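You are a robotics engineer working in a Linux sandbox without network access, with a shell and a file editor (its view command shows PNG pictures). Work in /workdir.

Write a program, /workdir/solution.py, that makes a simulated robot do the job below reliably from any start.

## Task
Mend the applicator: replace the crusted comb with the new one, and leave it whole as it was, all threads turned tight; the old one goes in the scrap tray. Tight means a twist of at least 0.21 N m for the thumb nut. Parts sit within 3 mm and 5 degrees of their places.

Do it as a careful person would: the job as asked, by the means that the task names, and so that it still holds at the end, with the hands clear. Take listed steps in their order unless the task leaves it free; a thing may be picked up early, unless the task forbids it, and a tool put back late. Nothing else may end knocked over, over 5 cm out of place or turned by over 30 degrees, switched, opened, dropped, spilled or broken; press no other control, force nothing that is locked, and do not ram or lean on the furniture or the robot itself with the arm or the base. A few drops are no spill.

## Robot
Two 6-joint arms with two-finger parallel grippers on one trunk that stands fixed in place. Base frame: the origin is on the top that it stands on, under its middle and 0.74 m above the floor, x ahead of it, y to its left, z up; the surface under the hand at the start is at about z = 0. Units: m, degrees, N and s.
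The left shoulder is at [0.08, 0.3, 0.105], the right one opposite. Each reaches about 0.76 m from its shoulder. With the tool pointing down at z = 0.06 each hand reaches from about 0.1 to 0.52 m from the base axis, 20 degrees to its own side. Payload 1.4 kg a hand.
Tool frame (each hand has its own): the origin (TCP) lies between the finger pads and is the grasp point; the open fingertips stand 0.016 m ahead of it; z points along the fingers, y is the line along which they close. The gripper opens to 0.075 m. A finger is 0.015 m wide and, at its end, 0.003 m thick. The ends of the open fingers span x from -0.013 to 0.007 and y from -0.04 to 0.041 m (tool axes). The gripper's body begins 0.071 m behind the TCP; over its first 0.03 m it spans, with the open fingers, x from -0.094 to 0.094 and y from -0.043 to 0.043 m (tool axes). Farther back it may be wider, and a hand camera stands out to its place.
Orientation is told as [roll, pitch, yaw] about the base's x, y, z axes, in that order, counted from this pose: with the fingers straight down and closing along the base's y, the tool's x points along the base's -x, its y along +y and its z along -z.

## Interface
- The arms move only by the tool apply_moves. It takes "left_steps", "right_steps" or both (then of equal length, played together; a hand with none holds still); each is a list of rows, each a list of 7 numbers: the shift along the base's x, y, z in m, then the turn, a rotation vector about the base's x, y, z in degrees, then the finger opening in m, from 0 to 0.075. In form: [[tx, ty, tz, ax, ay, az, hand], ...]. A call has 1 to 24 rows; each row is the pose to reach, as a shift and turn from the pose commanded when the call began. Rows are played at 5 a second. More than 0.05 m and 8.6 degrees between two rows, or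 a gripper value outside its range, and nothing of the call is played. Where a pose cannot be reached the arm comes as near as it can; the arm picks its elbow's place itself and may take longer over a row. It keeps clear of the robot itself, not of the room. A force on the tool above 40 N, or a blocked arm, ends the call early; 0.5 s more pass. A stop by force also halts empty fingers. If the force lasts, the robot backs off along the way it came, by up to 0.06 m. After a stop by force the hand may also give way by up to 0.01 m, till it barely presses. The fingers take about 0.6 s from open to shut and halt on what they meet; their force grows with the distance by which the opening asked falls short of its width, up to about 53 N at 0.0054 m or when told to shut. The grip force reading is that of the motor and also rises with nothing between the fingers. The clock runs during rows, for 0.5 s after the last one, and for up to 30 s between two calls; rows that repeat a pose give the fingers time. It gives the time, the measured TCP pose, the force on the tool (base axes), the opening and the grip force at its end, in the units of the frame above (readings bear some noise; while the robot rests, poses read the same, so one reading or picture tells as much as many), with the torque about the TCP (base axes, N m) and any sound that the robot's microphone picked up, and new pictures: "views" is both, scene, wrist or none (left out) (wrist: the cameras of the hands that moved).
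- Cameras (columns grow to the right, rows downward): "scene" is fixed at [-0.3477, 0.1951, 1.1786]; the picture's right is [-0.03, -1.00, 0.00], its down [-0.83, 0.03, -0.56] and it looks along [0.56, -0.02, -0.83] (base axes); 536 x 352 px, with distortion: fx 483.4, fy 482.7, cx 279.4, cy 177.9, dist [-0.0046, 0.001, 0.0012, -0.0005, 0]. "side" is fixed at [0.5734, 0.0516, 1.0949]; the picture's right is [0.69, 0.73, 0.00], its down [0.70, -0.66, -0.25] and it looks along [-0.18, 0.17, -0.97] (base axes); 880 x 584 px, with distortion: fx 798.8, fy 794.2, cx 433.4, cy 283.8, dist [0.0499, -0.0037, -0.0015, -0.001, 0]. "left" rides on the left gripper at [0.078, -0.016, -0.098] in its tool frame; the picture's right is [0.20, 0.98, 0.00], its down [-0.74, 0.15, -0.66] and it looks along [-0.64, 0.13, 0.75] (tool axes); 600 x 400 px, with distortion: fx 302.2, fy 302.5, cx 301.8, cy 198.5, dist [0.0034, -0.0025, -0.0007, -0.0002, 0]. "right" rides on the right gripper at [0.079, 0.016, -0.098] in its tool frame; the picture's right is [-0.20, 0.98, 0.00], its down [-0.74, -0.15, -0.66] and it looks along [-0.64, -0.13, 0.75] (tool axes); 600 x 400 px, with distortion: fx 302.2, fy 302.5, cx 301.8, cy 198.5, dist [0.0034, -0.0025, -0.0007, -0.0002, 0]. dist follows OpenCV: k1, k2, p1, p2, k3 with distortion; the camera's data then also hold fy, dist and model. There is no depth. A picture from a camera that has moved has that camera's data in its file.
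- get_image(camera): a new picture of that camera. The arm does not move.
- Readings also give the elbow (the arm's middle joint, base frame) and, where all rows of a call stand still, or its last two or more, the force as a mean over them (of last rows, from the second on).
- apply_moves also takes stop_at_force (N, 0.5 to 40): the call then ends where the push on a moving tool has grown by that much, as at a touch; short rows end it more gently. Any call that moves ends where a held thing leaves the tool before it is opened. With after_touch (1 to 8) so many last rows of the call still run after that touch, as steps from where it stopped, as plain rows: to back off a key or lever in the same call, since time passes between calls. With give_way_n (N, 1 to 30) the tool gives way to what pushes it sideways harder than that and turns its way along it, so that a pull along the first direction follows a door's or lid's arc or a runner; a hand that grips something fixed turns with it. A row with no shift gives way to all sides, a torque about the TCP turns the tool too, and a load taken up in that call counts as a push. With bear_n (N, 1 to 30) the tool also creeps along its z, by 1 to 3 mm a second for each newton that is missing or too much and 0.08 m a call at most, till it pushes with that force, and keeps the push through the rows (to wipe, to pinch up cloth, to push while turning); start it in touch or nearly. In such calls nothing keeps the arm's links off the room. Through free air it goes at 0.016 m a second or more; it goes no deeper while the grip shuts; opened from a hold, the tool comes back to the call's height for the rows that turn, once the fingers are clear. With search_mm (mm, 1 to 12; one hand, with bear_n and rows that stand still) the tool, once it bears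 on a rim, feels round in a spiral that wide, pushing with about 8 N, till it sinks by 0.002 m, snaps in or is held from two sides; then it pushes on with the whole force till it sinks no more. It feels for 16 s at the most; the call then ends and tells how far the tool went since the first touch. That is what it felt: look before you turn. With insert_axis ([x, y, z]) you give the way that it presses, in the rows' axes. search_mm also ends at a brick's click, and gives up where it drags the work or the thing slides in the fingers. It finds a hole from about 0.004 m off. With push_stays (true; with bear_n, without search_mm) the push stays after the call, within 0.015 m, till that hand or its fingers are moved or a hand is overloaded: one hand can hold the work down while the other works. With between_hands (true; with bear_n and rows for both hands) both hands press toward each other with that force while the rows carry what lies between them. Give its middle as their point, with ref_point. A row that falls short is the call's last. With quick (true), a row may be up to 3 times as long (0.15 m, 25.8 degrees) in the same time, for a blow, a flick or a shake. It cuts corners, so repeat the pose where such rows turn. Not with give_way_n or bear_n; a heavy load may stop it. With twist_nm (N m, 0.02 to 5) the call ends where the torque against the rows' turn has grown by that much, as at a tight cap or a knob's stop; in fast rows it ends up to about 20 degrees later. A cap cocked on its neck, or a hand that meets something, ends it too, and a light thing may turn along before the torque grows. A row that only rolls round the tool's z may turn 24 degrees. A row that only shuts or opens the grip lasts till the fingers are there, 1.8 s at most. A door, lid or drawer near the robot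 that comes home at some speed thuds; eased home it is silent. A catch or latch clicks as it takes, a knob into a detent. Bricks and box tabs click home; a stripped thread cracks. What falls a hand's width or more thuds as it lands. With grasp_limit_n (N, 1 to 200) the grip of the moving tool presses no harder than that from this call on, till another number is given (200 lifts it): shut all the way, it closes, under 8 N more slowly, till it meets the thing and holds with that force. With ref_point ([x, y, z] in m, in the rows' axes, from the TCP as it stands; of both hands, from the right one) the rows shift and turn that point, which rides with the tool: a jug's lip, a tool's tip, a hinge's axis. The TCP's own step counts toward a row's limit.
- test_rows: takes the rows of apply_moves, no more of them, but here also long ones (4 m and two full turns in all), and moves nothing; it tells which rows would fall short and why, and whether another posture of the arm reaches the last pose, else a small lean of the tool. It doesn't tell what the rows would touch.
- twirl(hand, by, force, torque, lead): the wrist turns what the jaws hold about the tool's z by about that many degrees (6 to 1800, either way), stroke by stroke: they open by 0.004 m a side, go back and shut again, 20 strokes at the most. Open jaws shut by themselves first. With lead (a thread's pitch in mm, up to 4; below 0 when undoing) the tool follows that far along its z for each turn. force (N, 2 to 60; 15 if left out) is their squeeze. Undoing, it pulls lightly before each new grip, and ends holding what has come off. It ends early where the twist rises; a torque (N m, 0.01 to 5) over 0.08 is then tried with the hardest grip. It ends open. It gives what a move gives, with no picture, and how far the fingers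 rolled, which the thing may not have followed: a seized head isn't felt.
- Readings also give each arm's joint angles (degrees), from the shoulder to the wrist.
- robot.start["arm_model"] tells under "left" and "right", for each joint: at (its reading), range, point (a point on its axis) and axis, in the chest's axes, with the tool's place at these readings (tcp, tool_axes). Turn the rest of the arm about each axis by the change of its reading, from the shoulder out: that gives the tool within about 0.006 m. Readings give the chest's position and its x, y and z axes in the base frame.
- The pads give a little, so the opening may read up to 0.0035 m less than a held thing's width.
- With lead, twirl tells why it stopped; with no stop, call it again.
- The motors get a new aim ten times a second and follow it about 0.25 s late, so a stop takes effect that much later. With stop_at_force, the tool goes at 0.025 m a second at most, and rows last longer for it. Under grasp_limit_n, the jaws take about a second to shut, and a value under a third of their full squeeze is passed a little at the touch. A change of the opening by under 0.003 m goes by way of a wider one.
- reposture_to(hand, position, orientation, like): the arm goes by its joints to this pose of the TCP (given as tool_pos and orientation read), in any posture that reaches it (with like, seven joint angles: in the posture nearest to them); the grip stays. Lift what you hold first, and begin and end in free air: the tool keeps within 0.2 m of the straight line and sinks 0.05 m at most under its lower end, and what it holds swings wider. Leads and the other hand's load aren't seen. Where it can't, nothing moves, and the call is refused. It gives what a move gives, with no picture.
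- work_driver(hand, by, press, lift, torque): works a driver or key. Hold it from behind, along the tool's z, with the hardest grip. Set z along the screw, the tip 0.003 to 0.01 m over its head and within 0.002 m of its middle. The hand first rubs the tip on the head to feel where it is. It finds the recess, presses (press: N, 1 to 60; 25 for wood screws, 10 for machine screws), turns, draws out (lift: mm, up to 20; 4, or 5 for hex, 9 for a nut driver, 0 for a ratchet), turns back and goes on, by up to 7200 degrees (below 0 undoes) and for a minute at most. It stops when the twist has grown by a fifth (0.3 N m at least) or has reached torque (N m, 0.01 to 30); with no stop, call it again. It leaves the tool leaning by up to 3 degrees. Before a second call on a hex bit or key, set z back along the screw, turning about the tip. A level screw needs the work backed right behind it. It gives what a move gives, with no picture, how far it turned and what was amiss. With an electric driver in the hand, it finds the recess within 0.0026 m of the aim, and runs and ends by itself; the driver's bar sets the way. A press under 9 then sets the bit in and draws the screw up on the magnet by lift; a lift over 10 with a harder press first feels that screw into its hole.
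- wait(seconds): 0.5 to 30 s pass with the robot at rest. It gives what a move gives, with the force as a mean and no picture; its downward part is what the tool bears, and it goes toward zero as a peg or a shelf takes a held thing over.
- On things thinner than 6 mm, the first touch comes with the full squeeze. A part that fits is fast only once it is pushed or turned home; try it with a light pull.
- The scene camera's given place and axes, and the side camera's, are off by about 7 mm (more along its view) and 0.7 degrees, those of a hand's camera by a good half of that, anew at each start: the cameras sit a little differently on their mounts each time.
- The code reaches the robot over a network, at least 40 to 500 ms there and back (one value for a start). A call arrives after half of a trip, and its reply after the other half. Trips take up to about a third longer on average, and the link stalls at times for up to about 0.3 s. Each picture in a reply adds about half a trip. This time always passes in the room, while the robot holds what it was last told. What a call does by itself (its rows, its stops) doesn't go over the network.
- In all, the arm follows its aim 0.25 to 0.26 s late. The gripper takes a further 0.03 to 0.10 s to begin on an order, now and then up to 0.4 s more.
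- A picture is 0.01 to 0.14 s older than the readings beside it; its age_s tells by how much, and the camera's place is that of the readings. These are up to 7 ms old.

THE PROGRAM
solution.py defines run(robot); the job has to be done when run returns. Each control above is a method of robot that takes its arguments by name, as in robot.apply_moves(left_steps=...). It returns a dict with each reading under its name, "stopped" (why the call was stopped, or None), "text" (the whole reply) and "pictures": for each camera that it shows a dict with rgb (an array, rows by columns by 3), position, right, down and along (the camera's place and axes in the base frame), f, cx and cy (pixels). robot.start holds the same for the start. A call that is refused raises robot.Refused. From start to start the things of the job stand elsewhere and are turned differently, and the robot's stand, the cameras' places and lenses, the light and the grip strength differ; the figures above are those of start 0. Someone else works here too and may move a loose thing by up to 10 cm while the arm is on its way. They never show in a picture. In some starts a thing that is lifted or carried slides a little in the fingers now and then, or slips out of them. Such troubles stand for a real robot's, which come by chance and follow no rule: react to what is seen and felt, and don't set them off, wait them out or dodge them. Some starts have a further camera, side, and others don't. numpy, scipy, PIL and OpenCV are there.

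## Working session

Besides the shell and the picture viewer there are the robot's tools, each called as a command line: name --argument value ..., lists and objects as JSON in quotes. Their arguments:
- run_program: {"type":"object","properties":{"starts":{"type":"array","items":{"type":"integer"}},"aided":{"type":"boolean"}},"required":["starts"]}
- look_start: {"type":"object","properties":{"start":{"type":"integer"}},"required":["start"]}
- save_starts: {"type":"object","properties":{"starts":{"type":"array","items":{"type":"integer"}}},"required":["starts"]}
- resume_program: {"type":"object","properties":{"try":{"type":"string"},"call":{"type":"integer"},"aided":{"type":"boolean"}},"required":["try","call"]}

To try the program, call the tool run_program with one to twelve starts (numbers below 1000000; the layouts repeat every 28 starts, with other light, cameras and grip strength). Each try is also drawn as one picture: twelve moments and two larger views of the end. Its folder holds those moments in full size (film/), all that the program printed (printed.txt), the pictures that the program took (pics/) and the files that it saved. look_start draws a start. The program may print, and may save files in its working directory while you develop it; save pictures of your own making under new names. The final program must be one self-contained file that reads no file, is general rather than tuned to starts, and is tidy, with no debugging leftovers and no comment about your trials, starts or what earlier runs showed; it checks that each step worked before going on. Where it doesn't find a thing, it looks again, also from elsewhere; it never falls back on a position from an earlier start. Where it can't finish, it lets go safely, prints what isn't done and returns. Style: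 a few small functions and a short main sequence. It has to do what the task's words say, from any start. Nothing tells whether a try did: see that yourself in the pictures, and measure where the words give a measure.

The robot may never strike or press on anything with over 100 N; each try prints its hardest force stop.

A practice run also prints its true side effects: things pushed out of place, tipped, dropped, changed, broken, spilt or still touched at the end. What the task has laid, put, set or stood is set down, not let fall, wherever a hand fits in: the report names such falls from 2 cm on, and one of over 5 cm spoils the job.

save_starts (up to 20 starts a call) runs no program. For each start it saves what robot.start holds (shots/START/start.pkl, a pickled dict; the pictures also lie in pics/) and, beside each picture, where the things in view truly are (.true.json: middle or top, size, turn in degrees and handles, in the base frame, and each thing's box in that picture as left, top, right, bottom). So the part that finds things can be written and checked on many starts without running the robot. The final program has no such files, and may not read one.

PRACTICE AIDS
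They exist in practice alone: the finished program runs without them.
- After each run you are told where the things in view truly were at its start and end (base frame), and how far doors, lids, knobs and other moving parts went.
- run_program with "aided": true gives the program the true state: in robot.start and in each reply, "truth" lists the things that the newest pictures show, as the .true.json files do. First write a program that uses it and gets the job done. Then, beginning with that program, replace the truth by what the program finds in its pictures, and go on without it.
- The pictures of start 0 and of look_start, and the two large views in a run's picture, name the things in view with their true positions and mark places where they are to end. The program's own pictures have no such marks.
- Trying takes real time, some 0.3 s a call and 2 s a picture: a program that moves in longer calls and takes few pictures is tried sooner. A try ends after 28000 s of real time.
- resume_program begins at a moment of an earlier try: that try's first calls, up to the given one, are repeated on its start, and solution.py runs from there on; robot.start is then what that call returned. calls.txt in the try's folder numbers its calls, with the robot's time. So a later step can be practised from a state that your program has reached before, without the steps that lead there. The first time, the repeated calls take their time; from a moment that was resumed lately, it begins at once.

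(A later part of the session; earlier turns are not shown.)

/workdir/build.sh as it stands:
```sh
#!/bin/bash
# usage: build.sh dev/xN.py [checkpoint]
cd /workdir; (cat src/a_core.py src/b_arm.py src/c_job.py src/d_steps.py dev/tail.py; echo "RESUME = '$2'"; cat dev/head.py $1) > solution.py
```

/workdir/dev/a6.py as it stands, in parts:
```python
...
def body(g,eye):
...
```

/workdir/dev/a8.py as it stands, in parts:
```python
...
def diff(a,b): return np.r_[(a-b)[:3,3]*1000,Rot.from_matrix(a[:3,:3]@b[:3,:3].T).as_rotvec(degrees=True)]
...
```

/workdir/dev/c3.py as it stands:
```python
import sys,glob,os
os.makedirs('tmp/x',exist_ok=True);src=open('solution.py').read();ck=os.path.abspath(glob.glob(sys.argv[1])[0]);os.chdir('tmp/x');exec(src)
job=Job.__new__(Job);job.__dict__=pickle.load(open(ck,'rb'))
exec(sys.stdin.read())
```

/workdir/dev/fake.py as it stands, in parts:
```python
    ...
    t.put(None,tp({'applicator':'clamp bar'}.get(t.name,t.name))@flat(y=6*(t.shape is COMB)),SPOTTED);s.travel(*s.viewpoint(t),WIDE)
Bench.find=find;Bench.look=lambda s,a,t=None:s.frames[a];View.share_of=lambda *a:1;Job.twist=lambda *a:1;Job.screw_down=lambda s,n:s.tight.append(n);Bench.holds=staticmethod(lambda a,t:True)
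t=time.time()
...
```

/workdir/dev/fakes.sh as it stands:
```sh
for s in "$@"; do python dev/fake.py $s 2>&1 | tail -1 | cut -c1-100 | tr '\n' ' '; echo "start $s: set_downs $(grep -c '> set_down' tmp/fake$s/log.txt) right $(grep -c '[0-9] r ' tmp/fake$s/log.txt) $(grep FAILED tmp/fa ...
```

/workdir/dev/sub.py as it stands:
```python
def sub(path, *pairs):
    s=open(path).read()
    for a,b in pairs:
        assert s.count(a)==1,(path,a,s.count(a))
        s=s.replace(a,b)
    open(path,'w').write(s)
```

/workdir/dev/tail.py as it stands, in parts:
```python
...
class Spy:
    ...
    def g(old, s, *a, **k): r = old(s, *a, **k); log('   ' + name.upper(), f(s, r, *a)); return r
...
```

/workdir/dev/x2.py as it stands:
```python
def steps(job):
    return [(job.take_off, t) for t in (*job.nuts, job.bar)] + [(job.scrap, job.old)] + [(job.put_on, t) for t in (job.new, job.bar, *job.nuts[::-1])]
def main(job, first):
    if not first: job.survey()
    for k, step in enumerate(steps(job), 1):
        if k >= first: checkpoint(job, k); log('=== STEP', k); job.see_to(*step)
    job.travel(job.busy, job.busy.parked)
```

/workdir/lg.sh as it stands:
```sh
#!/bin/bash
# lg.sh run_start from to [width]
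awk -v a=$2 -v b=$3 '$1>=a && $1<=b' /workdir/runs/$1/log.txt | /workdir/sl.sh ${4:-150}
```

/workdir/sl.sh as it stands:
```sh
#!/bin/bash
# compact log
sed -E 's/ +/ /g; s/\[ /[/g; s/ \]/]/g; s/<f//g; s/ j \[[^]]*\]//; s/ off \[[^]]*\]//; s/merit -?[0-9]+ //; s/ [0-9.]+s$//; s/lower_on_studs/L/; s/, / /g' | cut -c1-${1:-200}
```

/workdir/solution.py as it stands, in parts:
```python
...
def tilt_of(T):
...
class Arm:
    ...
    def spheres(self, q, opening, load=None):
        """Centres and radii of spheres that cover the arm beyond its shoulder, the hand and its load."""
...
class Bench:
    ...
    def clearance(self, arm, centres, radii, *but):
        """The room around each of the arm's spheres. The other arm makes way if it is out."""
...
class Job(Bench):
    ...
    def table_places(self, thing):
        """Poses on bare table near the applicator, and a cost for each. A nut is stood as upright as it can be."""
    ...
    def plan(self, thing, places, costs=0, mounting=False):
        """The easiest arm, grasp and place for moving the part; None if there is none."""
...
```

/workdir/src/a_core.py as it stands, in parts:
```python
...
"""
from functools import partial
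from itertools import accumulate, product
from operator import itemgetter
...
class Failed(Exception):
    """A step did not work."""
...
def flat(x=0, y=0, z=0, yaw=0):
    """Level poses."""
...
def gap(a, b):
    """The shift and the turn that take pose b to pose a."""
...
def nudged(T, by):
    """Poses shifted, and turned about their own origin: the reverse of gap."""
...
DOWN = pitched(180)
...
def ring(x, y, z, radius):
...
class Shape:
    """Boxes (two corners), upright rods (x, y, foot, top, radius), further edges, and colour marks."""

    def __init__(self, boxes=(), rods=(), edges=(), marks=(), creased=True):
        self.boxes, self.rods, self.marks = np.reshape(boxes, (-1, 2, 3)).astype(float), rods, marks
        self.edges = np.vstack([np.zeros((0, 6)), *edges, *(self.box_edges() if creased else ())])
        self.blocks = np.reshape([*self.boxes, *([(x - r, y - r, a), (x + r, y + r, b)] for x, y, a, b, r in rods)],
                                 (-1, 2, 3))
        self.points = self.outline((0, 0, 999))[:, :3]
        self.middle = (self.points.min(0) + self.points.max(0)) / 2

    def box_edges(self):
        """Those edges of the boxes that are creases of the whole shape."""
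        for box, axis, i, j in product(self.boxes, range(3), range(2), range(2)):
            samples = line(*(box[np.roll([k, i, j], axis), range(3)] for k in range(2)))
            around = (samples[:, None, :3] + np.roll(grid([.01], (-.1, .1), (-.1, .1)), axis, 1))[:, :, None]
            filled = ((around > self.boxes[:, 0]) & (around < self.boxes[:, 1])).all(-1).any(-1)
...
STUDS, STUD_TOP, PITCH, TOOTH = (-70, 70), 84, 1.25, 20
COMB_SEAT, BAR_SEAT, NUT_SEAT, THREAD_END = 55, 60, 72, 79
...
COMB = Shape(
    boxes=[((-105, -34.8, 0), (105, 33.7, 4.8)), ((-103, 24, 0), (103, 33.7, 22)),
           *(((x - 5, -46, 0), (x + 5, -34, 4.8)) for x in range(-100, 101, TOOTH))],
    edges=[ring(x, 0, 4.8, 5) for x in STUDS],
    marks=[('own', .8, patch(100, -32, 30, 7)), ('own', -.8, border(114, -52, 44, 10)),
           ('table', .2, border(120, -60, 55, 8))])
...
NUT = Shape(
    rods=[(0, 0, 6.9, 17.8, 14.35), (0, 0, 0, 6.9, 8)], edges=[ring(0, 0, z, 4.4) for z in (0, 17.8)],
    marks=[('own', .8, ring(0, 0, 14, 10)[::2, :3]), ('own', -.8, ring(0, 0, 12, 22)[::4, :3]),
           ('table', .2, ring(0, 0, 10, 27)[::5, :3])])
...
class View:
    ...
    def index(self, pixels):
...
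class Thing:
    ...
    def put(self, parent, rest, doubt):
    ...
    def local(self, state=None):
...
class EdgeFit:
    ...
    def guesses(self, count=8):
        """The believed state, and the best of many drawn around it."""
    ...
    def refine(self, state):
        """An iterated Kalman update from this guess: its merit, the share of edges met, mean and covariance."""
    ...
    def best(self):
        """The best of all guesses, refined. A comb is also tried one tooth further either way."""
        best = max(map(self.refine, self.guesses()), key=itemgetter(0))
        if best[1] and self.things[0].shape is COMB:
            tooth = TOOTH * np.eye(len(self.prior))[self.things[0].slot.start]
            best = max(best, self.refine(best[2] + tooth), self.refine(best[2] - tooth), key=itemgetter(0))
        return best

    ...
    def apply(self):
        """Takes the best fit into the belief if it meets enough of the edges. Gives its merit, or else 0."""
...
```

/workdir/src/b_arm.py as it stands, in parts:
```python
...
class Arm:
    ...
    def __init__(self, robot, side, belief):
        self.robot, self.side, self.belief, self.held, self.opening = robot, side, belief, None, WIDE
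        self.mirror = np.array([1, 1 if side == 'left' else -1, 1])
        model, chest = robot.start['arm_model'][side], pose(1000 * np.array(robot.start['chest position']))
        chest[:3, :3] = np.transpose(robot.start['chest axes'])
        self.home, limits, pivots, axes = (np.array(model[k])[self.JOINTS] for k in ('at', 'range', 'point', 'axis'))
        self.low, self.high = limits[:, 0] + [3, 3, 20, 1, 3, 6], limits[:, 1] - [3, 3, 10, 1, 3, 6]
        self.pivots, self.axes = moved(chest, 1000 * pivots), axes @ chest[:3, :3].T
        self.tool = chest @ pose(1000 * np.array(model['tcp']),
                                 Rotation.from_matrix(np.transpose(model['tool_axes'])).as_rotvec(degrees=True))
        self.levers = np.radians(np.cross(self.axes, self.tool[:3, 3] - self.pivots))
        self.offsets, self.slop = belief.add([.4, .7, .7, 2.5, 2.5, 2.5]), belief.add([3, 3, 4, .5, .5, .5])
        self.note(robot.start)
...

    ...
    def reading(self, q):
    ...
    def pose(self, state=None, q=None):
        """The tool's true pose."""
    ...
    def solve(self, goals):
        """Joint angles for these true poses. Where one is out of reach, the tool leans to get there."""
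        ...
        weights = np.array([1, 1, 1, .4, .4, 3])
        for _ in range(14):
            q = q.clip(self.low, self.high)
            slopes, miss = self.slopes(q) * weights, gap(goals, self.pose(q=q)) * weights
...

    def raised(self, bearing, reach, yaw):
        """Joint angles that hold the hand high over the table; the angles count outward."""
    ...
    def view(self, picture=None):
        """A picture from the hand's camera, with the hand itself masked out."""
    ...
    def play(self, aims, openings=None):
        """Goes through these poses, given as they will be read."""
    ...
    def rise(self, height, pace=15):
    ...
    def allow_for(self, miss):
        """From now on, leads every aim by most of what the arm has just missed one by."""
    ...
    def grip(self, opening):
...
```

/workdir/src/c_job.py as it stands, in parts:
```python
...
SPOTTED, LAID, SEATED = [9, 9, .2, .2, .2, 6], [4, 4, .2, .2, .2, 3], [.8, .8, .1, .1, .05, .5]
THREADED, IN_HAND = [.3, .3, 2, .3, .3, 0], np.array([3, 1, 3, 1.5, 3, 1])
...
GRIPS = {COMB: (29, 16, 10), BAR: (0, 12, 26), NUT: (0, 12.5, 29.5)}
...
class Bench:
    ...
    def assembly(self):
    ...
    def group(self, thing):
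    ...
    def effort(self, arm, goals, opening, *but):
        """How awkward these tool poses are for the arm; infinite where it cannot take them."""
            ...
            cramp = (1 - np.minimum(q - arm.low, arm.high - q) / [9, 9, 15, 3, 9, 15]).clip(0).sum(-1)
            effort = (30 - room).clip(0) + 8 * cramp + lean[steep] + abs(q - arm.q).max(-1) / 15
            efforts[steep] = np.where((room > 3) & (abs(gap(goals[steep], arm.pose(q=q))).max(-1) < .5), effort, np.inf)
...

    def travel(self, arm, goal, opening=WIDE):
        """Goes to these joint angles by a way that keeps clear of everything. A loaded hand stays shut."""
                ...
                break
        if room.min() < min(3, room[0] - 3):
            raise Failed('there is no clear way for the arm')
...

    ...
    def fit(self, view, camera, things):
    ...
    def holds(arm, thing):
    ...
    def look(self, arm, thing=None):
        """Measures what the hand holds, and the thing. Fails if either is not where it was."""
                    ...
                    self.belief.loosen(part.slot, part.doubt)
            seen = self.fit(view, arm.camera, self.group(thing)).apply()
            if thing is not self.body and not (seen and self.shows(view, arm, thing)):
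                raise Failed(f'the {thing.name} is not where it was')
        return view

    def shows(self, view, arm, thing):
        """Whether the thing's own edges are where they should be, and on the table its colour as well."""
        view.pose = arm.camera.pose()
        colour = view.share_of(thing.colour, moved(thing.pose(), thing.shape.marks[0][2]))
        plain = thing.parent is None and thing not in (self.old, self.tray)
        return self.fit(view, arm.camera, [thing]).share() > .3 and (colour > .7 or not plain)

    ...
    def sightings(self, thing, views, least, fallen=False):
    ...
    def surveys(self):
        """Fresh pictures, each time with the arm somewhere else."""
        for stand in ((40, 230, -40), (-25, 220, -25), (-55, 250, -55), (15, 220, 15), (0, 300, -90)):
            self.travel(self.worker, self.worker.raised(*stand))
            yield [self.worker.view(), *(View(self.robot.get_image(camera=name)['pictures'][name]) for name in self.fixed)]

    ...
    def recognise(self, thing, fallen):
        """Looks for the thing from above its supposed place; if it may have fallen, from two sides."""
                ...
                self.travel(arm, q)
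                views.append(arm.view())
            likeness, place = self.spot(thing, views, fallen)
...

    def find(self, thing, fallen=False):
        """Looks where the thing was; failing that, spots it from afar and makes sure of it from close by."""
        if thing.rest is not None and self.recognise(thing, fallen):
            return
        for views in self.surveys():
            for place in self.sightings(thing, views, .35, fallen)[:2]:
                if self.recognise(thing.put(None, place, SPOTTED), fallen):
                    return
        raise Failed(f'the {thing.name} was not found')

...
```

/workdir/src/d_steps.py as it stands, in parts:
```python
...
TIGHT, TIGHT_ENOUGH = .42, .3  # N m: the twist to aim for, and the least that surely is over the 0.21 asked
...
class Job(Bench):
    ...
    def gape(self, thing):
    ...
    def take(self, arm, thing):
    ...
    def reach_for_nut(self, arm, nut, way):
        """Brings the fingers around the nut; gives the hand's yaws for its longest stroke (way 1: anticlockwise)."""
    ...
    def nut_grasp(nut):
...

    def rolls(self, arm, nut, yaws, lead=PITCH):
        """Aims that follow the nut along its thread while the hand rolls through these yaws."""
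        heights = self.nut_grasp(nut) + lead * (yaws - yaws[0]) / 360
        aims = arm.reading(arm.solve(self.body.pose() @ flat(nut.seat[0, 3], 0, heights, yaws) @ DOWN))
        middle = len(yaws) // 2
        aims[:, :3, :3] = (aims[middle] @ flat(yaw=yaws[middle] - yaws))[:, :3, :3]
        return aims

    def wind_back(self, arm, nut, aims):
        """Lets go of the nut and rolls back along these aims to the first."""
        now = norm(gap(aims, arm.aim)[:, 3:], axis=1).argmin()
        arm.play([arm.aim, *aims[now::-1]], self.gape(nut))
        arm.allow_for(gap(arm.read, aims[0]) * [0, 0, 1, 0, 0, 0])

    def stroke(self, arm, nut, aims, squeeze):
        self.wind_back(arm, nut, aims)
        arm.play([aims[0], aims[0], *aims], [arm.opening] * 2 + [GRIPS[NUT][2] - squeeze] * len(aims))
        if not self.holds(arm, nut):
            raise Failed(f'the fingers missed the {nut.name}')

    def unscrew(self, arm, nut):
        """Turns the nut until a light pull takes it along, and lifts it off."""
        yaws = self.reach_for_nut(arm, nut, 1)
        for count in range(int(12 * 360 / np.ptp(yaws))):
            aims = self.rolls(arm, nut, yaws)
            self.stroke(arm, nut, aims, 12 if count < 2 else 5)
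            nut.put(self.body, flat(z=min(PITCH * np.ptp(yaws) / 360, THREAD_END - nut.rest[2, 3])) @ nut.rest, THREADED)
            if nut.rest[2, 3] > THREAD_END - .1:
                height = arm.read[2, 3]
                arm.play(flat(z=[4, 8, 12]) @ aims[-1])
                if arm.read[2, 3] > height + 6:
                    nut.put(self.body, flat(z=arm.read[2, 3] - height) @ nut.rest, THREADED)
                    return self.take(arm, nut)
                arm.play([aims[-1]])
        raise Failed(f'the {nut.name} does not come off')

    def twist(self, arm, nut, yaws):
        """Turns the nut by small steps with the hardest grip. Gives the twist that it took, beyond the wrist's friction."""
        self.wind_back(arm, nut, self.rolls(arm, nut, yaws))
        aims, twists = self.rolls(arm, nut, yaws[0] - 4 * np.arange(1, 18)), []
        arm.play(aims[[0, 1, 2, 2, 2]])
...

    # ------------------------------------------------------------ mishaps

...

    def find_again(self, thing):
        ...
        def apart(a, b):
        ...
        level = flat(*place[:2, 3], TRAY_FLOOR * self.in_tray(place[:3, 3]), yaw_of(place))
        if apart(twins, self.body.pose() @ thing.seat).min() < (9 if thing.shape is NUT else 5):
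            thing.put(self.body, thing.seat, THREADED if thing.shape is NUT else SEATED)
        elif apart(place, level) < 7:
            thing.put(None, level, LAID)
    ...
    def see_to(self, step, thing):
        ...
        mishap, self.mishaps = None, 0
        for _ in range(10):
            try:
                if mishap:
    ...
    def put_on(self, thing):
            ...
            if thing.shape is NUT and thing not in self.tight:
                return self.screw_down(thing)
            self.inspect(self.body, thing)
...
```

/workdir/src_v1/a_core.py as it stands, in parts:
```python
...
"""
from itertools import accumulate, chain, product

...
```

```bash
cd /workdir && grep "stroke<screw" runs/018_start2/log.txt | sed -E 's/.* j (\[[^]]*\]).*/\1/' | sed -n '1,3p;21,24p'; python dev/c3.py 'runs/018_start2/ck08*' <<'E'
arm=job.worker; nut=job.nuts[0]; print(arm.low,arm.high,job.belief.mean[arm.offsets])
yaws=np.arange(0,360,10.)
G=job.body.pose()@flat(nut.seat[0,3],0,100,yaws)@DOWN
q=arm.solve(G); e=job.effort(arm,G,40,*job.assembly())
for y,a,b,c in list(zip(yaws,q,e,gap(G,arm.pose(q=q))))[18:]: print(y,a,b.round(),c)
E
```

```text
[ 66.2  91.5 109.2]
[  66.5   92.1 -103.9]
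[ 66.5  91.5 108.9]
[ 66.6  92.1 110.8]
[ 66.9  93.7 -98.5]
[ 66.9  93.7 -98.5]
[ 66.5  92.1 100.2]
[-145.  -85.   22.  -87.    5. -112.] [170. 115. 165.  87. 175. 112.] [ 0.   0.4 -0.4  4.1 -2.1  3.5]
180.0 [ -1.3  -5.2 114.8  66.7  92.2  84.8] 4.0 [ 0.  0. -0.  0.  0.  0.]
190.0 [ -1.2  -6.9 116.3  66.9  92.1  94.9] 5.0 [ 0. -0. -0.  0.  0. -0.]
200.0 [ -0.8  -8.5 117.7  67.1  92.1 105.3] 10.0 [-0.  0.  0. -0. -0. -0.]
210.0 [ -4.  -10.1 120.   66.4  86.8 112. ] inf [ 0.  -0.3  0.   5.2  0.4  0.2]
220.0 [-13.3 -12.2 125.9  62.7  72.6 112. ] inf [ 0.3 -1.3  0.  18.9  4.5  0.6]
230.0 [-22.4 -14.6 134.4  57.1  57.8 112. ] inf [ 1.1 -2.7  0.  31.7 13.1  1.3]
240.0 [-30.5 -15.6 144.1  49.5  42.6 112. ] inf [ 3.1 -5.2  0.  42.7 25.2  2.3]
250.0 [-36.5 -13.3 152.2  42.1  29.  112. ] inf [ 6.5 -9.3 -0.  50.9 37.6  3.8]
260.0 [-40.4 -20.2 152.   54.3  33.3 112. ] inf [ 27.6 -11.2  -5.1  46.5  37.    7. ]
270.0 [  62.2  -17.4  163.7   36.2  167.3 -112. ] inf [ 33.    0.3  -7.7 -34.7  67.2  -4. ]
280.0 [  57.9  -15.9  157.1   38.3  160.3 -112. ] inf [ 19.3   5.1  -6.2 -37.1  57.5  -1.5]
290.0 [  48.3  -15.   143.4   49.   140.6 -112. ] inf [  5.1   4.6   0.  -32.4  36.4  -2.7]
300.0 [  40.3  -13.9  134.    56.3  126.  -112. ] inf [  2.1   2.5   0.  -26.   22.   -1.4]
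310.0 [  31.1  -11.6  125.4   62.1  111.1 -112. ] inf [  0.7   1.2   0.  -16.5  10.   -0.7]
320.0 [  21.7   -9.4  119.4   65.8   96.9 -112. ] inf [ 0.1  0.3  0.  -4.6  1.8 -0.2]
330.0 [  18.6   -7.8  117.1   66.5   92.  -105.2] 13.0 [-0. -0.  0. -0. -0.  0.]
340.0 [ 18.8  -6.2 115.7  66.3  92.  -95. ] 8.0 [-0. -0.  0. -0. -0.  0.]
350.0 [ 18.8  -4.5 114.1  66.2  92.1 -85.1] 8.0 [-0. -0.  0. -0. -0.  0.]
```

```bash
cd /workdir && ./lg.sh 018_start14 126 130 200 | grep -v "SHARE"; grep -h "hand[ a-z,0-9]*':" runs/018_*/log.txt | cut -c1-420 | head -4; ./lg.sh 018_start5 232 252 170 | grep -v "SHARE\|fit "; ./lg.sh 018_start7 461 490 170 | grep -v "SHARE\|fit \| l "
```

```text
126 296 fit crusted comb 1 n 249 share 0.91 change [-0.5 -0.8 1.8 -0.2 -0. 0.5] local [542.8 336.1 4. 0. 0. 44.7]
126 296 TRUTH crusted comb [-320.4 -20.8 4.] 179.0 0 mine [-319.8 -20.8 4.1] 179.4
126 296 > scrap crusted comb
127 299 l travel<inspect<scrap 5 at [402.8 322.8 130.7] err [0.4 -0.9 -4.3 0.1 0.3 -0.1] F [4.4 0.4 2.0] Mz 0.03 w 74.6 0.1 
128 299 fit fingers 1 n 174 share 0.75 change [-0. 0. 0. 0. -0. -0.] local [2.9 -2. -4.8 0.1 -0.1 -0.3]
128 299 fit scrap tray 1 n 176 share 0.68 change [1.9 -1.1 -0.6 -1.4 -0.1 -0.2] local [548.5 330.5 0. 0. 0.2 -134.5]
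128 299 TRUTH scrap tray [-320.3 -14.8 0.] -0.0 0 mine [-320. -12.9 0.2] 0.2
129 299 fit fingers 1 n 174 share 0.77 change [-0. 0. 0. 0. -0. -0.] local [2.9 -2. -4.9 0.1 -0.1 -0.3]
129 299 fit crusted comb 1 n 343 share 0.80 change [1.2 -0.3 1.6 0.6 0.3 0.1] local [542.5 336.3 4. -0.1 0.1 44.6]
129 299 TRUTH crusted comb [-320.4 -20.8 4.] 179.0 0 mine [-320. -21.4 4.2] 179.4
129 299 === STEP 5
129 299 > put_on new comb
129 299 > plan new comb
129 299 > plan new comb
129 299 > reach_for new comb
129 299 !! FAILED reach_for there is no clear way for the arm
129 299 !! FAILED put_on there is no clear way for the arm
129 299 > free_hand
130 303 l slide<riseree_hand 1 at [403. 323. 131.9] err [0.1 -0.4 -3.1 -0. 0.1 -0.1] F [-1.7 0.2 -1.2] Mz -0.02 w 74.6 0.0 
130 303 > find_again new comb
130 303 > find new comb
130 303 > recognise new comb
370   738 l travel<recognise<f 35 at [280.1 259.4 213.3] err [  -6.4  -34.6   38.2   19.6   -8.7 -176.7] F [-0.4, 0.8, -1.2] Mz 0.01 w 75.1 0.0 j [ 87.6  91.6 -35. ]   {'left hand out of reach, approached as far as the arm can': 'row 12 (row 12: joint 4 at its end (1 is at the shoulder); short by 0.005 m and 7.0 degrees)'}
461  1050 l travel<recognise<f 27 at [276.5 329.1 159.2] err [-47.9  58.9  23.1  -2.4  11.2 -85.1] F [-1.7, -0.4, -1.0] Mz -0.03 w 74.9 0.0 j [ 87.7  94.3 -18.2]   {'left hand out of reach, approached as far as the arm can': 'row 2 (row 2: joint 4 at its end (1 is at the shoulder); short by 0.006 m and 4.0 degrees)'}
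232 386 l slide<settle<reach_for 1 at [204.9 151.6 20.8] err [0.4 0.4 0.2 -0.1 -0.1 0.1] F [-1.2 -0.9 0.8] Mz 0.01 w 44.1 0.1 
232 386 > take second nut
233 387 l grip<take 1 at [205. 152.1 20.8] err [0.5 0.9 0.2 -0.1 -0.1 0.1] F [-0.7 -0.2 0.1] Mz 0.07 w 28.3 57.9 
234 389 l slide<rise<take 6 at [204.7 152.8 63.8] err [-0.4 0.7 -2. 0.2 0.2 -0.1] F [-1.6 2.7 -3.6] Mz 0.0 w 28.3 58.0 
235 389 TRUTH second nut [41. -115. 43.] 111.0 0 mine [42.5 -117.9 42.2] -31.4
235 389 > L
236 392 l travel<L 15 at [258.1 133.1 108.9] err [-30. 8.5 -11.2 -0.6 -0.5 -29.8] F [1.1 0.6 1.1] Mz -0.02 w 0.2 43.4 stopped in row 13 (left hand): the held thing left t
236 392 !! FAILED L stopped in row 13 (left hand): the held thing left the tool; the commanded pose is now the measured one
236 392 !! FAILED put_on stopped in row 13 (left hand): the held thing left the tool; the commanded pose is now the measured one
236 392 > free_hand
237 394 l slide<riseree_hand 4 at [259.1 132.7 134.6] err [1. -0.4 -0.4 0. -0.1 0.1] F [-0.8 1.3 -1.1] Mz 0.01 w 0.2 43.7 
237 394 > find_again second nut
237 394 > find second nut
237 394 > recognise second nut
238 398 l travel<recognise 18 at [230.3 157.4 135.] err [0.7 -0.3 0. 0.3 0. 0.1] F [1.8 -0.2 0.8] Mz -0.03 w 75.1 0.1 
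239 398 SPOT ('second nut' 1 np.float32(1.0) array([229.6 144.7 0.  0.  0.  52.5]))
240 400 l travel<recognise 5 at [179.7 191.6 76.2] err [1. 0.3 1.2 0. 0.3 0.8] F [-2.1 0.0 -0.7] Mz 0.09 w 75.1 0.0 
243 407 l travel<recognise 29 at [179.4 193.5 75.6] err [0.7 2.2 0.6 0.2 -0. 0.9] F [0.5 -3.2 1.8] Mz 0.06 w 75.1 0.1 
244 407 SPOT ('second nut' 2 np.float32(0.92) array([231.8 143.1 -0.3 -8.8 8.6 79.3]))
244 407 FIND_AGAIN ('second nut' array([229.7 141.9 8.9]) 'tilt' np.float64(0.0) 0.2 [([0.2 0.038 0.009] 0) ([0.229 0.15 0.009] 0)])
244 407 > put_on second nut
244 407 > plan second nut
244 407 > reach_for second nut
245 435 l travel<reach_for 3 at [227.6 144.5 70.4] err [-2.1 2.7 -0.2 0.2 0.1 0.] F [-2.0 2.3 -2.8] Mz -0.03 w 44.0 0.1 
246 435 TRUTH second nut [50. -91. -0.] -62.0 0 mine [50.6 -91.8 0.] 49.3
247 436 l slide<settle<reach_for 2 at [230.7 144.5 44.3] err [0.6 1.2 1.8 -0. -0.4 0.4] F [1.2 -2.3 1.4] Mz -0.03 w 44.0 0.0 
248 437 l slide<settle<reach_for 1 at [230.3 143.6 42.9] err [0.2 0.3 0.4 -0.3 -0.1 0.3] F [-0.2 0.0 1.2] Mz 0.0 w 44.0 0.2 
249 437 TRUTH second nut [50. -91. -0.] -62.0 0 mine [51.2 -91.5 0.] 49.3
250 439 l slide<settle<reach_for 2 at [229.8 143.3 20.9] err [-0.6 0.6 0.4 -0.3 -0.2 0.3] F [0.5 -1.0 1.5] Mz 0.02 w 44.0 0.0 
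251 439 TRUTH second nut [50. -91. -0.] -62.0 0 mine [51.5 -91.9 -0.] 49.3
252 440 l slide<settle<reach_for 1 at [230.1 143.1 20.4] err [0.2 0.7 -0.1 -0.3 -0.1 0.3] F [-0.7 -0.1 1.1] Mz -0.03 w 44.0 0.1 
252 440 > take second nut
461 1050 !! FAILED recognise the arm fell short
461 1050 !! FAILED find the arm fell short
461 1050 !! FAILED find_again the arm fell short
461 1050 > free_hand
462 1051 > find_again first nut
462 1051 > find first nut
462 1051 > recognise first nut
464 1056 SPOT ('first nut' 1 np.float32(0.86) array([320.4 275.2 81.1 -0.2 0.2 86.1]))
470 1074 SPOT ('first nut' 2 np.float32(0.84) array([321.4 276.1 79.4 12.9 5.6 -144.6]))
470 1074 FIND_AGAIN ('first nut' array([330.9 271.5 97.2]) 'tilt' np.float64(118.0) 2 [([0.32 0.27 0.081] 0) ([0.32 0.13 0.081] 0)])
470 1074 > put_on first nut
470 1074 > plan first nut
470 1074 > plan first nut
470 1074 > reach_for first nut
472 1108 TRUTH first nut [-70. 0. 72.] 53.0 0 mine [-69.8 20.9 104.5] -165.0
472 1108 !! FAILED reach_for the first nut is not where it was
472 1108 !! FAILED put_on the first nut is not where it was
472 1108 > free_hand
473 1110 > find_again first nut
473 1110 > find first nut
473 1110 > recognise first nut
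475 1114 SPOT ('first nut' 1 np.float32(0.87) array([318.8 276.9 78.9 6.9 -0.4 179.7]))
480 1126 SPOT ('first nut' 2 np.float32(0.84) array([316.  276.9 78.2 5.6 6.2 -63.6]))
480 1126 FIND_AGAIN ('first nut' array([315.4 275.2 83.]) 'tilt' np.float64(1.0) 2 [([0.32 0.27 0.081] 0) ([0.32 0.13 0.081] 0)])
480 1126 > put_on first nut
480 1126 > plan first nut
480 1126 > reach_for first nut
482 1158 TRUTH first nut [-70. 0. 72.] 53.0 0 mine [-75.6 -4.7 73.6] -168.8
484 1160 TRUTH first nut [-70. 0. 72.] 53.0 0 mine [-75.9 -4.9 73.2] -168.8
486 1162 TRUTH first nut [-70. 0. 72.] 53.0 0 mine [-74.4 -5. 72.7] -168.8
488 1165 > take first nut
```

```bash
cd /workdir && sed -n '327,331p' runs/018_start2/calls.txt | cut -c1-400;  python dev/c3.py 'runs/018_start2/ck08*' <<'E'
arm=job.worker; nut=job.nuts[0]; nut.put(job.body,nut.seat,THREADED)
np.set_printoptions(precision=2)
for y0 in (200,205,208):
  a=job.rolls(arm,nut,y0-23.*np.arange(11),3.75); g=gap(a[1:],a[:-1]); print(norm(g[:,:3],axis=1),norm(g[:,3:],axis=1))
E
```

```text
327 565.2 s apply_moves
328 565.3 s get_image
329 567.0 s apply_moves
330 568.7 s apply_moves
331 572.6 s apply_moves
[1.84 1.32 1.11 1.26 1.55 1.81 1.95 1.93 1.72 1.33] [23. 23. 23. 23. 23. 23. 23. 23. 23. 23.]
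[1.97 1.42 1.12 1.21 1.49 1.76 1.93 1.95 1.78 1.42] [23. 23. 23. 23. 23. 23. 23. 23. 23. 23.]
[1.4  1.48 1.14 1.18 1.45 1.73 1.91 1.95 1.82 1.48] [23. 23. 23. 23. 23. 23. 23. 23. 23. 23.]
```

```bash
cd /workdir && ls -la --time-style=full-iso solution.py runs/018_start{5,14}/log.txt | cut -c30-; python dev/c3.py 'runs/018_start14/ck05*' <<'E'
t=job.new
for k in range(2):
    arm,g,p=job.plan(t,*job.table_places(t)); print(arm.side,(t.pose()@g)[:3,3],180-tilt_of(t.pose()@g),p[:3,3])
    for h in (0,50):
        q=arm.solve(flat(z=h)@t.pose()@g); job.busy=job.arms[0]; print(q,job.clearance(arm,*arm.spheres(q,24)).round())
a=job.worker; print(a.parked, job.clearance(a,*a.spheres(a.parked,75)).round())
E
```

```text
45 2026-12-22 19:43:39.462195688 +0000 runs/018_start14/log.txt
97 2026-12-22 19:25:58.778156921 +0000 runs/018_start5/log.txt
17 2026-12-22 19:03:54.858754630 +0000 solution.py
left [100.1 -40.7  23.9] 8.040949509204381 [154.9 120.2   0. ]
[ 84.1  20.8 102.9  50.6  84.9 -34.3] [ 67. 116.  54.  19.  29.  54.  30.  77.   5.  42.  82.   4.  42.  78.   6.   6.   6.   6.  10.  13.  14.  15.   3.   5.   5.   6.  10.  12.  14.  29.]
[ 84.1  18.   95.   61.3  84.9 -34.3] [ 67. 127.  61.  20.  29.  53.  30.  77.   5.  42.  82.   4.  42.  82.  37.  38.  43.  39.  50.  48.  47.  25.  37.  39.  45.  48.  58.  60.  62.  60.]
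left [100.1 -40.7  23.9] 8.040949509204381 [146.2 133.7   0. ]
[ 84.1  20.8 102.9  50.6  84.9 -34.3] [ 67. 116.  54.  19.  29.  54.  30.  77.   5.  42.  82.   4.  42.  78.   6.   6.   6.   6.  10.  13.  14.  15.   3.   5.   5.   6.  10.  12.  14.  29.]
[ 84.1  18.   95.   61.3  84.9 -34.3] [ 67. 127.  61.  20.  29.  53.  30.  77.   5.  42.  82.   4.  42.  82.  37.  38.  43.  39.  50.  48.  47.  25.  37.  39.  45.  48.  58.  60.  62.  60.]
[-28.  -14.2  93.6  87.   92.4 -68.3] [ 67. 169. 200. 234. 299. 271. 218. 117. 113. 149. 186.  93. 132. 171. 146. 148. 141. 144. 135. 138. 141. 109. 219. 219. 218. 220. 213. 214. 217. 190.]
```

```bash
cd /workdir && python - <<'E'
exec(open('dev/sub.py').read())
sub('src/a_core.py',
("""        \"\"\"The best of all guesses, refined. A comb is also tried one tooth further either way.\"\"\"
        best = max(map(self.refine, self.guesses()), key=itemgetter(0))
        if best[1] and self.things[0].shape is COMB:
            tooth = TOOTH * np.eye(len(self.prior))[self.things[0].slot.start]
            best = max(best, self.refine(best[2] + tooth), self.refine(best[2] - tooth), key=itemgetter(0))
""","""        \"\"\"The best of all guesses, refined, and of its echoes.\"\"\"
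        best = max(map(self.refine, self.guesses()), key=itemgetter(0))
        for thing in self.things:
            echo = np.zeros(len(self.prior))
            echo[thing.slot][:3] = thing.shape.echo
            if best[1] and 0 < echo @ self.prior @ echo < 60:
                best = max(best, self.refine(best[2] + echo), self.refine(best[2] - echo), key=itemgetter(0))
"""),
("""    \"\"\"Boxes (two corners), upright rods (x, y, foot, top, radius), further edges, and colour marks.\"\"\"

    def __init__(self, boxes=(), rods=(), edges=(), marks=(), creased=True):
        self.boxes, self.rods, self.marks = np.reshape(boxes, (-1, 2, 3)).astype(float), rods, marks
""","""    \"\"\"Boxes (two corners), upright rods (x, y, foot, top, radius), further edges, and colour marks.

    Its echo is a shift after which many of its edges match again.
    \"\"\"

    def __init__(self, boxes=(), rods=(), edges=(), marks=(), creased=True, echo=0):
        self.boxes, self.rods, self.marks, self.echo = np.reshape(boxes, (-1, 2, 3)).astype(float), rods, marks, echo
"""),
("    edges=[ring(x, 0, 4.8, 5) for x in STUDS],\n","    edges=[ring(x, 0, 4.8, 5) for x in STUDS], echo=(TOOTH, 0, 0),\n"),
("for z in (0, 17.8)],\n","for z in (0, 17.8)], echo=(0, 0, 5),\n"))
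sub('src/b_arm.py',("[3, 3, 20, 1, 3, 6]","[3, 3, 20, 2, 3, 6]"),("[3, 3, 10, 1, 3, 6]","[3, 3, 10, 2, 3, 6]"))
sub('src/c_job.py',
("effort = (30 - room).clip(0) + 8","effort = (30 - room).clip(0) ** 2 / 11 + 8"),
("if room.min() < min(3, room[0] - 3):","if room.min() < min(3, room[0] - 3, room[-1] - 3):"),
("""            seen = self.fit(view, arm.camera, self.group(thing)).apply()
""","""            seen = self.fit(view, arm.camera, self.group(thing)).apply()
            view.pose = arm.camera.pose()
"""),
("""        view.pose = arm.camera.pose()
        colour =""","""        colour ="""),
("colour > .7","colour > .6"),
("views.append(arm.view())","views.append(self.look(arm, self.body))"))
s=open('src/d_steps.py').read()
a=s.index("    def rolls(");b=s.index("    # ------------------------------------------------------------ mishaps")
s=s[:a]+'''    def rolls(self, arm, nut, yaws, lead=PITCH):
        """Aims that follow the nut along its thread while the hand rolls through these yaws, and hardly shifts."""
        heights = self.nut_grasp(nut) + lead * (yaws - yaws[0]) / 360
        aims = arm.reading(arm.solve(self.body.pose() @ flat(nut.seat[0, 3], 0, heights, yaws) @ DOWN))
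        middle, shifts = len(yaws) // 2, aims[:, :3, 3] - aims[:, :3, 3].mean(0)
        aims[:, :3, :3] = (aims[middle] @ flat(yaw=yaws[middle] - yaws))[:, :3, :3]
        aims[:, :3, 3] -= shifts * (1 - 1.8 / max(1.8, *norm(np.diff(shifts, axis=0), axis=1)))
        return aims

    def wind_back(self, arm, nut, aims):
        """Lets go of the nut and rolls back along these aims to the first."""
        now = norm(gap(aims, arm.aim)[:, 3:], axis=1).argmin()
        arm.play([arm.aim], self.gape(nut))
        arm.play([*nudged(arm.aim, gap(aims[[now]], arm.aim) / 2), *aims[now::-1]])
        arm.allow_for(gap(arm.read, aims[0]) * [0, 0, 1, 0, 0, 0])

    def stroke(self, arm, nut, yaws, squeeze, lead=PITCH, wary=False):
        """Turns the nut through these yaws. A wary stroke goes bit by bit, and tells if the nut began to resist."""
        aims = self.rolls(arm, nut, yaws, lead)
        self.wind_back(arm, nut, aims)
        friction = max(-arm.torque, .08)
        for part in np.array_split(aims[[0, *range(len(aims))]], len(aims) // 2 + 1 if wary else 1):
            arm.play(part, GRIPS[NUT][2] - squeeze)
            if not self.holds(arm, nut):
                raise Failed(f'the fingers missed the {nut.name}')
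            if wary and arm.torque > friction + .13:
                return True
        height = np.clip(nut.rest[2, 3] + PITCH * (yaws[-1] - yaws[0]) / 360, NUT_SEAT, THREAD_END)
        nut.put(self.body, flat(nut.seat[0, 3], 0, height), THREADED)

    def unscrew(self, arm, nut):
        """Turns the nut until a light pull takes it along, and lifts it off."""
        yaws = self.reach_for_nut(arm, nut, 1)
        for count in range(int(12 * 360 / np.ptp(yaws))):
            self.stroke(arm, nut, yaws, 12 if count < 2 else 5)
            if nut.rest[2, 3] == THREAD_END:
                aim, height = arm.aim, arm.read[2, 3]
                arm.play(flat(z=[4, 8, 12]) @ aim)
                if arm.read[2, 3] > height + 6:
                    nut.put(self.body, flat(z=arm.read[2, 3] - height) @ nut.rest, THREADED)
                    return self.take(arm, nut)
                arm.play([aim])
        raise Failed(f'the {nut.name} does not come off')

    def twist(self, arm, nut, yaws):
        """Turns the nut by small steps with the hardest grip. Gives the twist that it took, beyond the wrist's friction."""
        self.wind_back(arm, nut, self.rolls(arm, nut, yaws))
        aims, twists = self.rolls(arm, nut, yaws[0] - 4 * np.arange(1, 18)), []
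        arm.play(aims[[0, 1, 2, 2, 2]])
        friction = max(arm.torque, 0)
        arm.grip(0)
        for aim in aims[3:]:
            arm.play([aim] * 3)
            twists.append(arm.torque - friction)
            if twists[-1] > TIGHT or len(twists) > 3 and max(twists) < .12:
                break
        return max(twists) * self.holds(arm, nut)

    def screw_down(self, arm, nut):
        """Runs the nut down till it resists, turns it tight, and checks that it lies on the bar."""
        yaws = self.reach_for_nut(arm, nut, -1)
        for _ in range(int(10 * 360 / np.ptp(yaws))):
            starting = nut.rest[2, 3] > THREAD_END - 2
            snug = self.stroke(arm, nut, yaws, 6, PITCH * (3 if starting else 1), wary=self.mishaps or not starting)
            if snug and self.twist(arm, nut, yaws) > TIGHT_ENOUGH:
                arm.grip(self.gape(nut))
                arm.rise(30)
                self.look(arm, nut.put(self.body, flat(nut.seat[0, 3], 0, NUT_SEAT), THREADED))
                if nut.local()[2, 3] < NUT_SEAT + 3:
                    return self.tight.append(nut)
                break
        raise Failed(f'the {nut.name} does not run down its thread')

'''+s[b:]
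open('src/d_steps.py','w').write(s)
sub('src/d_steps.py',
("""        if apart(twins, self.body.pose() @ thing.seat).min() < (9 if thing.shape is NUT else 5):
            thing.put(self.body, thing.seat, THREADED if thing.shape is NUT else SEATED)
""","""        seat = self.body.pose() @ thing.seat
        if thing.shape is NUT and norm(thing.middle() - seat[:3, 3] - [0, 0, 7]) < 13:
            height = np.clip(thing.middle()[2] - NUT.middle[2], NUT_SEAT, THREAD_END)
            thing.put(self.body, flat(thing.seat[0, 3], 0, height), THREADED)
        elif apart(twins, seat).min() < 5:
            thing.put(self.body, thing.seat, SEATED)
"""),
("range(10):\n            try","range(14):\n            try"),
("self.screw_down(thing)","self.screw_down(self.worker, thing)"))
sub('dev/fake.py',("lambda s,n:s.tight","lambda s,a,n:s.tight"))
E
./build.sh dev/x2.py; ./lg.sh 018_start20 265 290 170 | grep -v "SHARE\|fit " | grep -A3 twist | head -12
```

```text
(no output)
```

```bash
cd /workdir && python - <<'E'
exec(open('dev/sub.py').read())
sub('src/d_steps.py',
("""        arm.play([arm.aim], self.gape(nut))
        arm.play([*nudged(arm.aim, gap(aims[[now]], arm.aim) / 2), *aims[now::-1]])
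""","""        arm.play([arm.aim, nudged(arm.aim, gap(aims[now], arm.aim) / 2), *aims[now::-1]], self.gape(nut))
"""),
("""        for part in np.array_split(aims[[0, *range(len(aims))]], len(aims) // 2 + 1 if wary else 1):
            arm.play(part, GRIPS[NUT][2] - squeeze)
""","""        arm.play(aims[[0, 0, 0]], [arm.opening] * 2 + [GRIPS[NUT][2] - squeeze])
        for part in np.array_split(aims[1:], len(aims) // 2 if wary else 1):
            arm.play(part)
"""),
("""            starting = nut.rest[2, 3] > THREAD_END - 2
            snug = self.stroke(arm, nut, yaws, 6, PITCH * (3 if starting else 1), wary=self.mishaps or not starting)
            if snug and self.twist(arm, nut, yaws) > TIGHT_ENOUGH:
""","""            lead = 3 * PITCH if nut.rest[2, 3] > THREAD_END - 2 else PITCH
            if self.stroke(arm, nut, yaws, 6, lead, wary=True) and self.twist(arm, nut, yaws) > TIGHT_ENOUGH:
"""))
E
./build.sh dev/x2.py; (bash dev/fakes.sh 0 1 2 3 4 5 6 7 8 9 10 11 12 13 > tmp/f1 & bash dev/fakes.sh 14 15 16 17 18 19 20 21 22 23 24 25 26 27 > tmp/f2; wait); cat tmp/f1 tmp/f2 | sed -E 's/^([0-9]+)\.[0-9]+/\1/' | tr '\n' '|'
```

```text
17 start 0: set_downs 6 right 0 |18 start 1: set_downs 5 right 0 |15 start 2: set_downs 5 right 0 |15 start 3: set_downs 4 right 0 |17 start 4: set_downs 4 right 0 |19 start 5: set_downs 5 right 11 |14 start 6: set_downs 4 right 0 |14 start 7: set_downs 4 right 0 |15 start 8: set_downs 4 right 0 |16 start 9: set_downs 4 right 0 |15 start 10: set_downs 4 right 0 |14 start 11: set_downs 5 right 0 |15 start 12: set_downs 5 right 0 |15 start 13: set_downs 5 right 0 |16 start 14: set_downs 5 right 0 |15 start 15: set_downs 4 right 0 |15 start 16: set_downs 4 right 0 |16 start 17: set_downs 4 right 0 |14 start 18: set_downs 4 right 0 |19 start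 19: set_downs 5 right 0 |18 start 20: set_downs 4 right 0 |14 start 21: set_downs 5 right 11 |15 start 22: set_downs 4 right 0 |15 start 23: set_downs 4 right 0 |16 start 24: set_downs 5 right 0 |16 start 25: set_downs 5 right 0 |14 start 26: set_downs 5 right 11 |13 start 27: set_downs 4 right 0 |
```

```bash
cd /workdir && python - <<'E'
exec(open('dev/sub.py').read())
sub('src/a_core.py',("from functools import partial\n","from contextlib import suppress\nfrom functools import partial\n"))
sub('src/c_job.py',
("""            self.travel(self.worker, self.worker.raised(*stand))
""","""            with suppress(Failed):
                self.travel(self.worker, self.worker.raised(*stand))
"""),
("""        if thing.rest is not None and self.recognise(thing, fallen):
            return
        for views in self.surveys():
            for place in self.sightings(thing, views, .35, fallen)[:2]:
                if self.recognise(thing.put(None, place, SPOTTED), fallen):
                    return
""","""        former = [] if thing.rest is None else [thing.pose()]
        spotted = (place for views in self.surveys() for place in self.sightings(thing, views, .35, fallen)[:2])
        for place in chain(former, spotted):
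            with suppress(Failed):
                if self.recognise(thing.put(None, place, SPOTTED), fallen):
                    return
"""))
sub('src/a_core.py',("import accumulate, product","import accumulate, chain, product"))
E
./build.sh dev/x2.py
```

```text
(no output)
```

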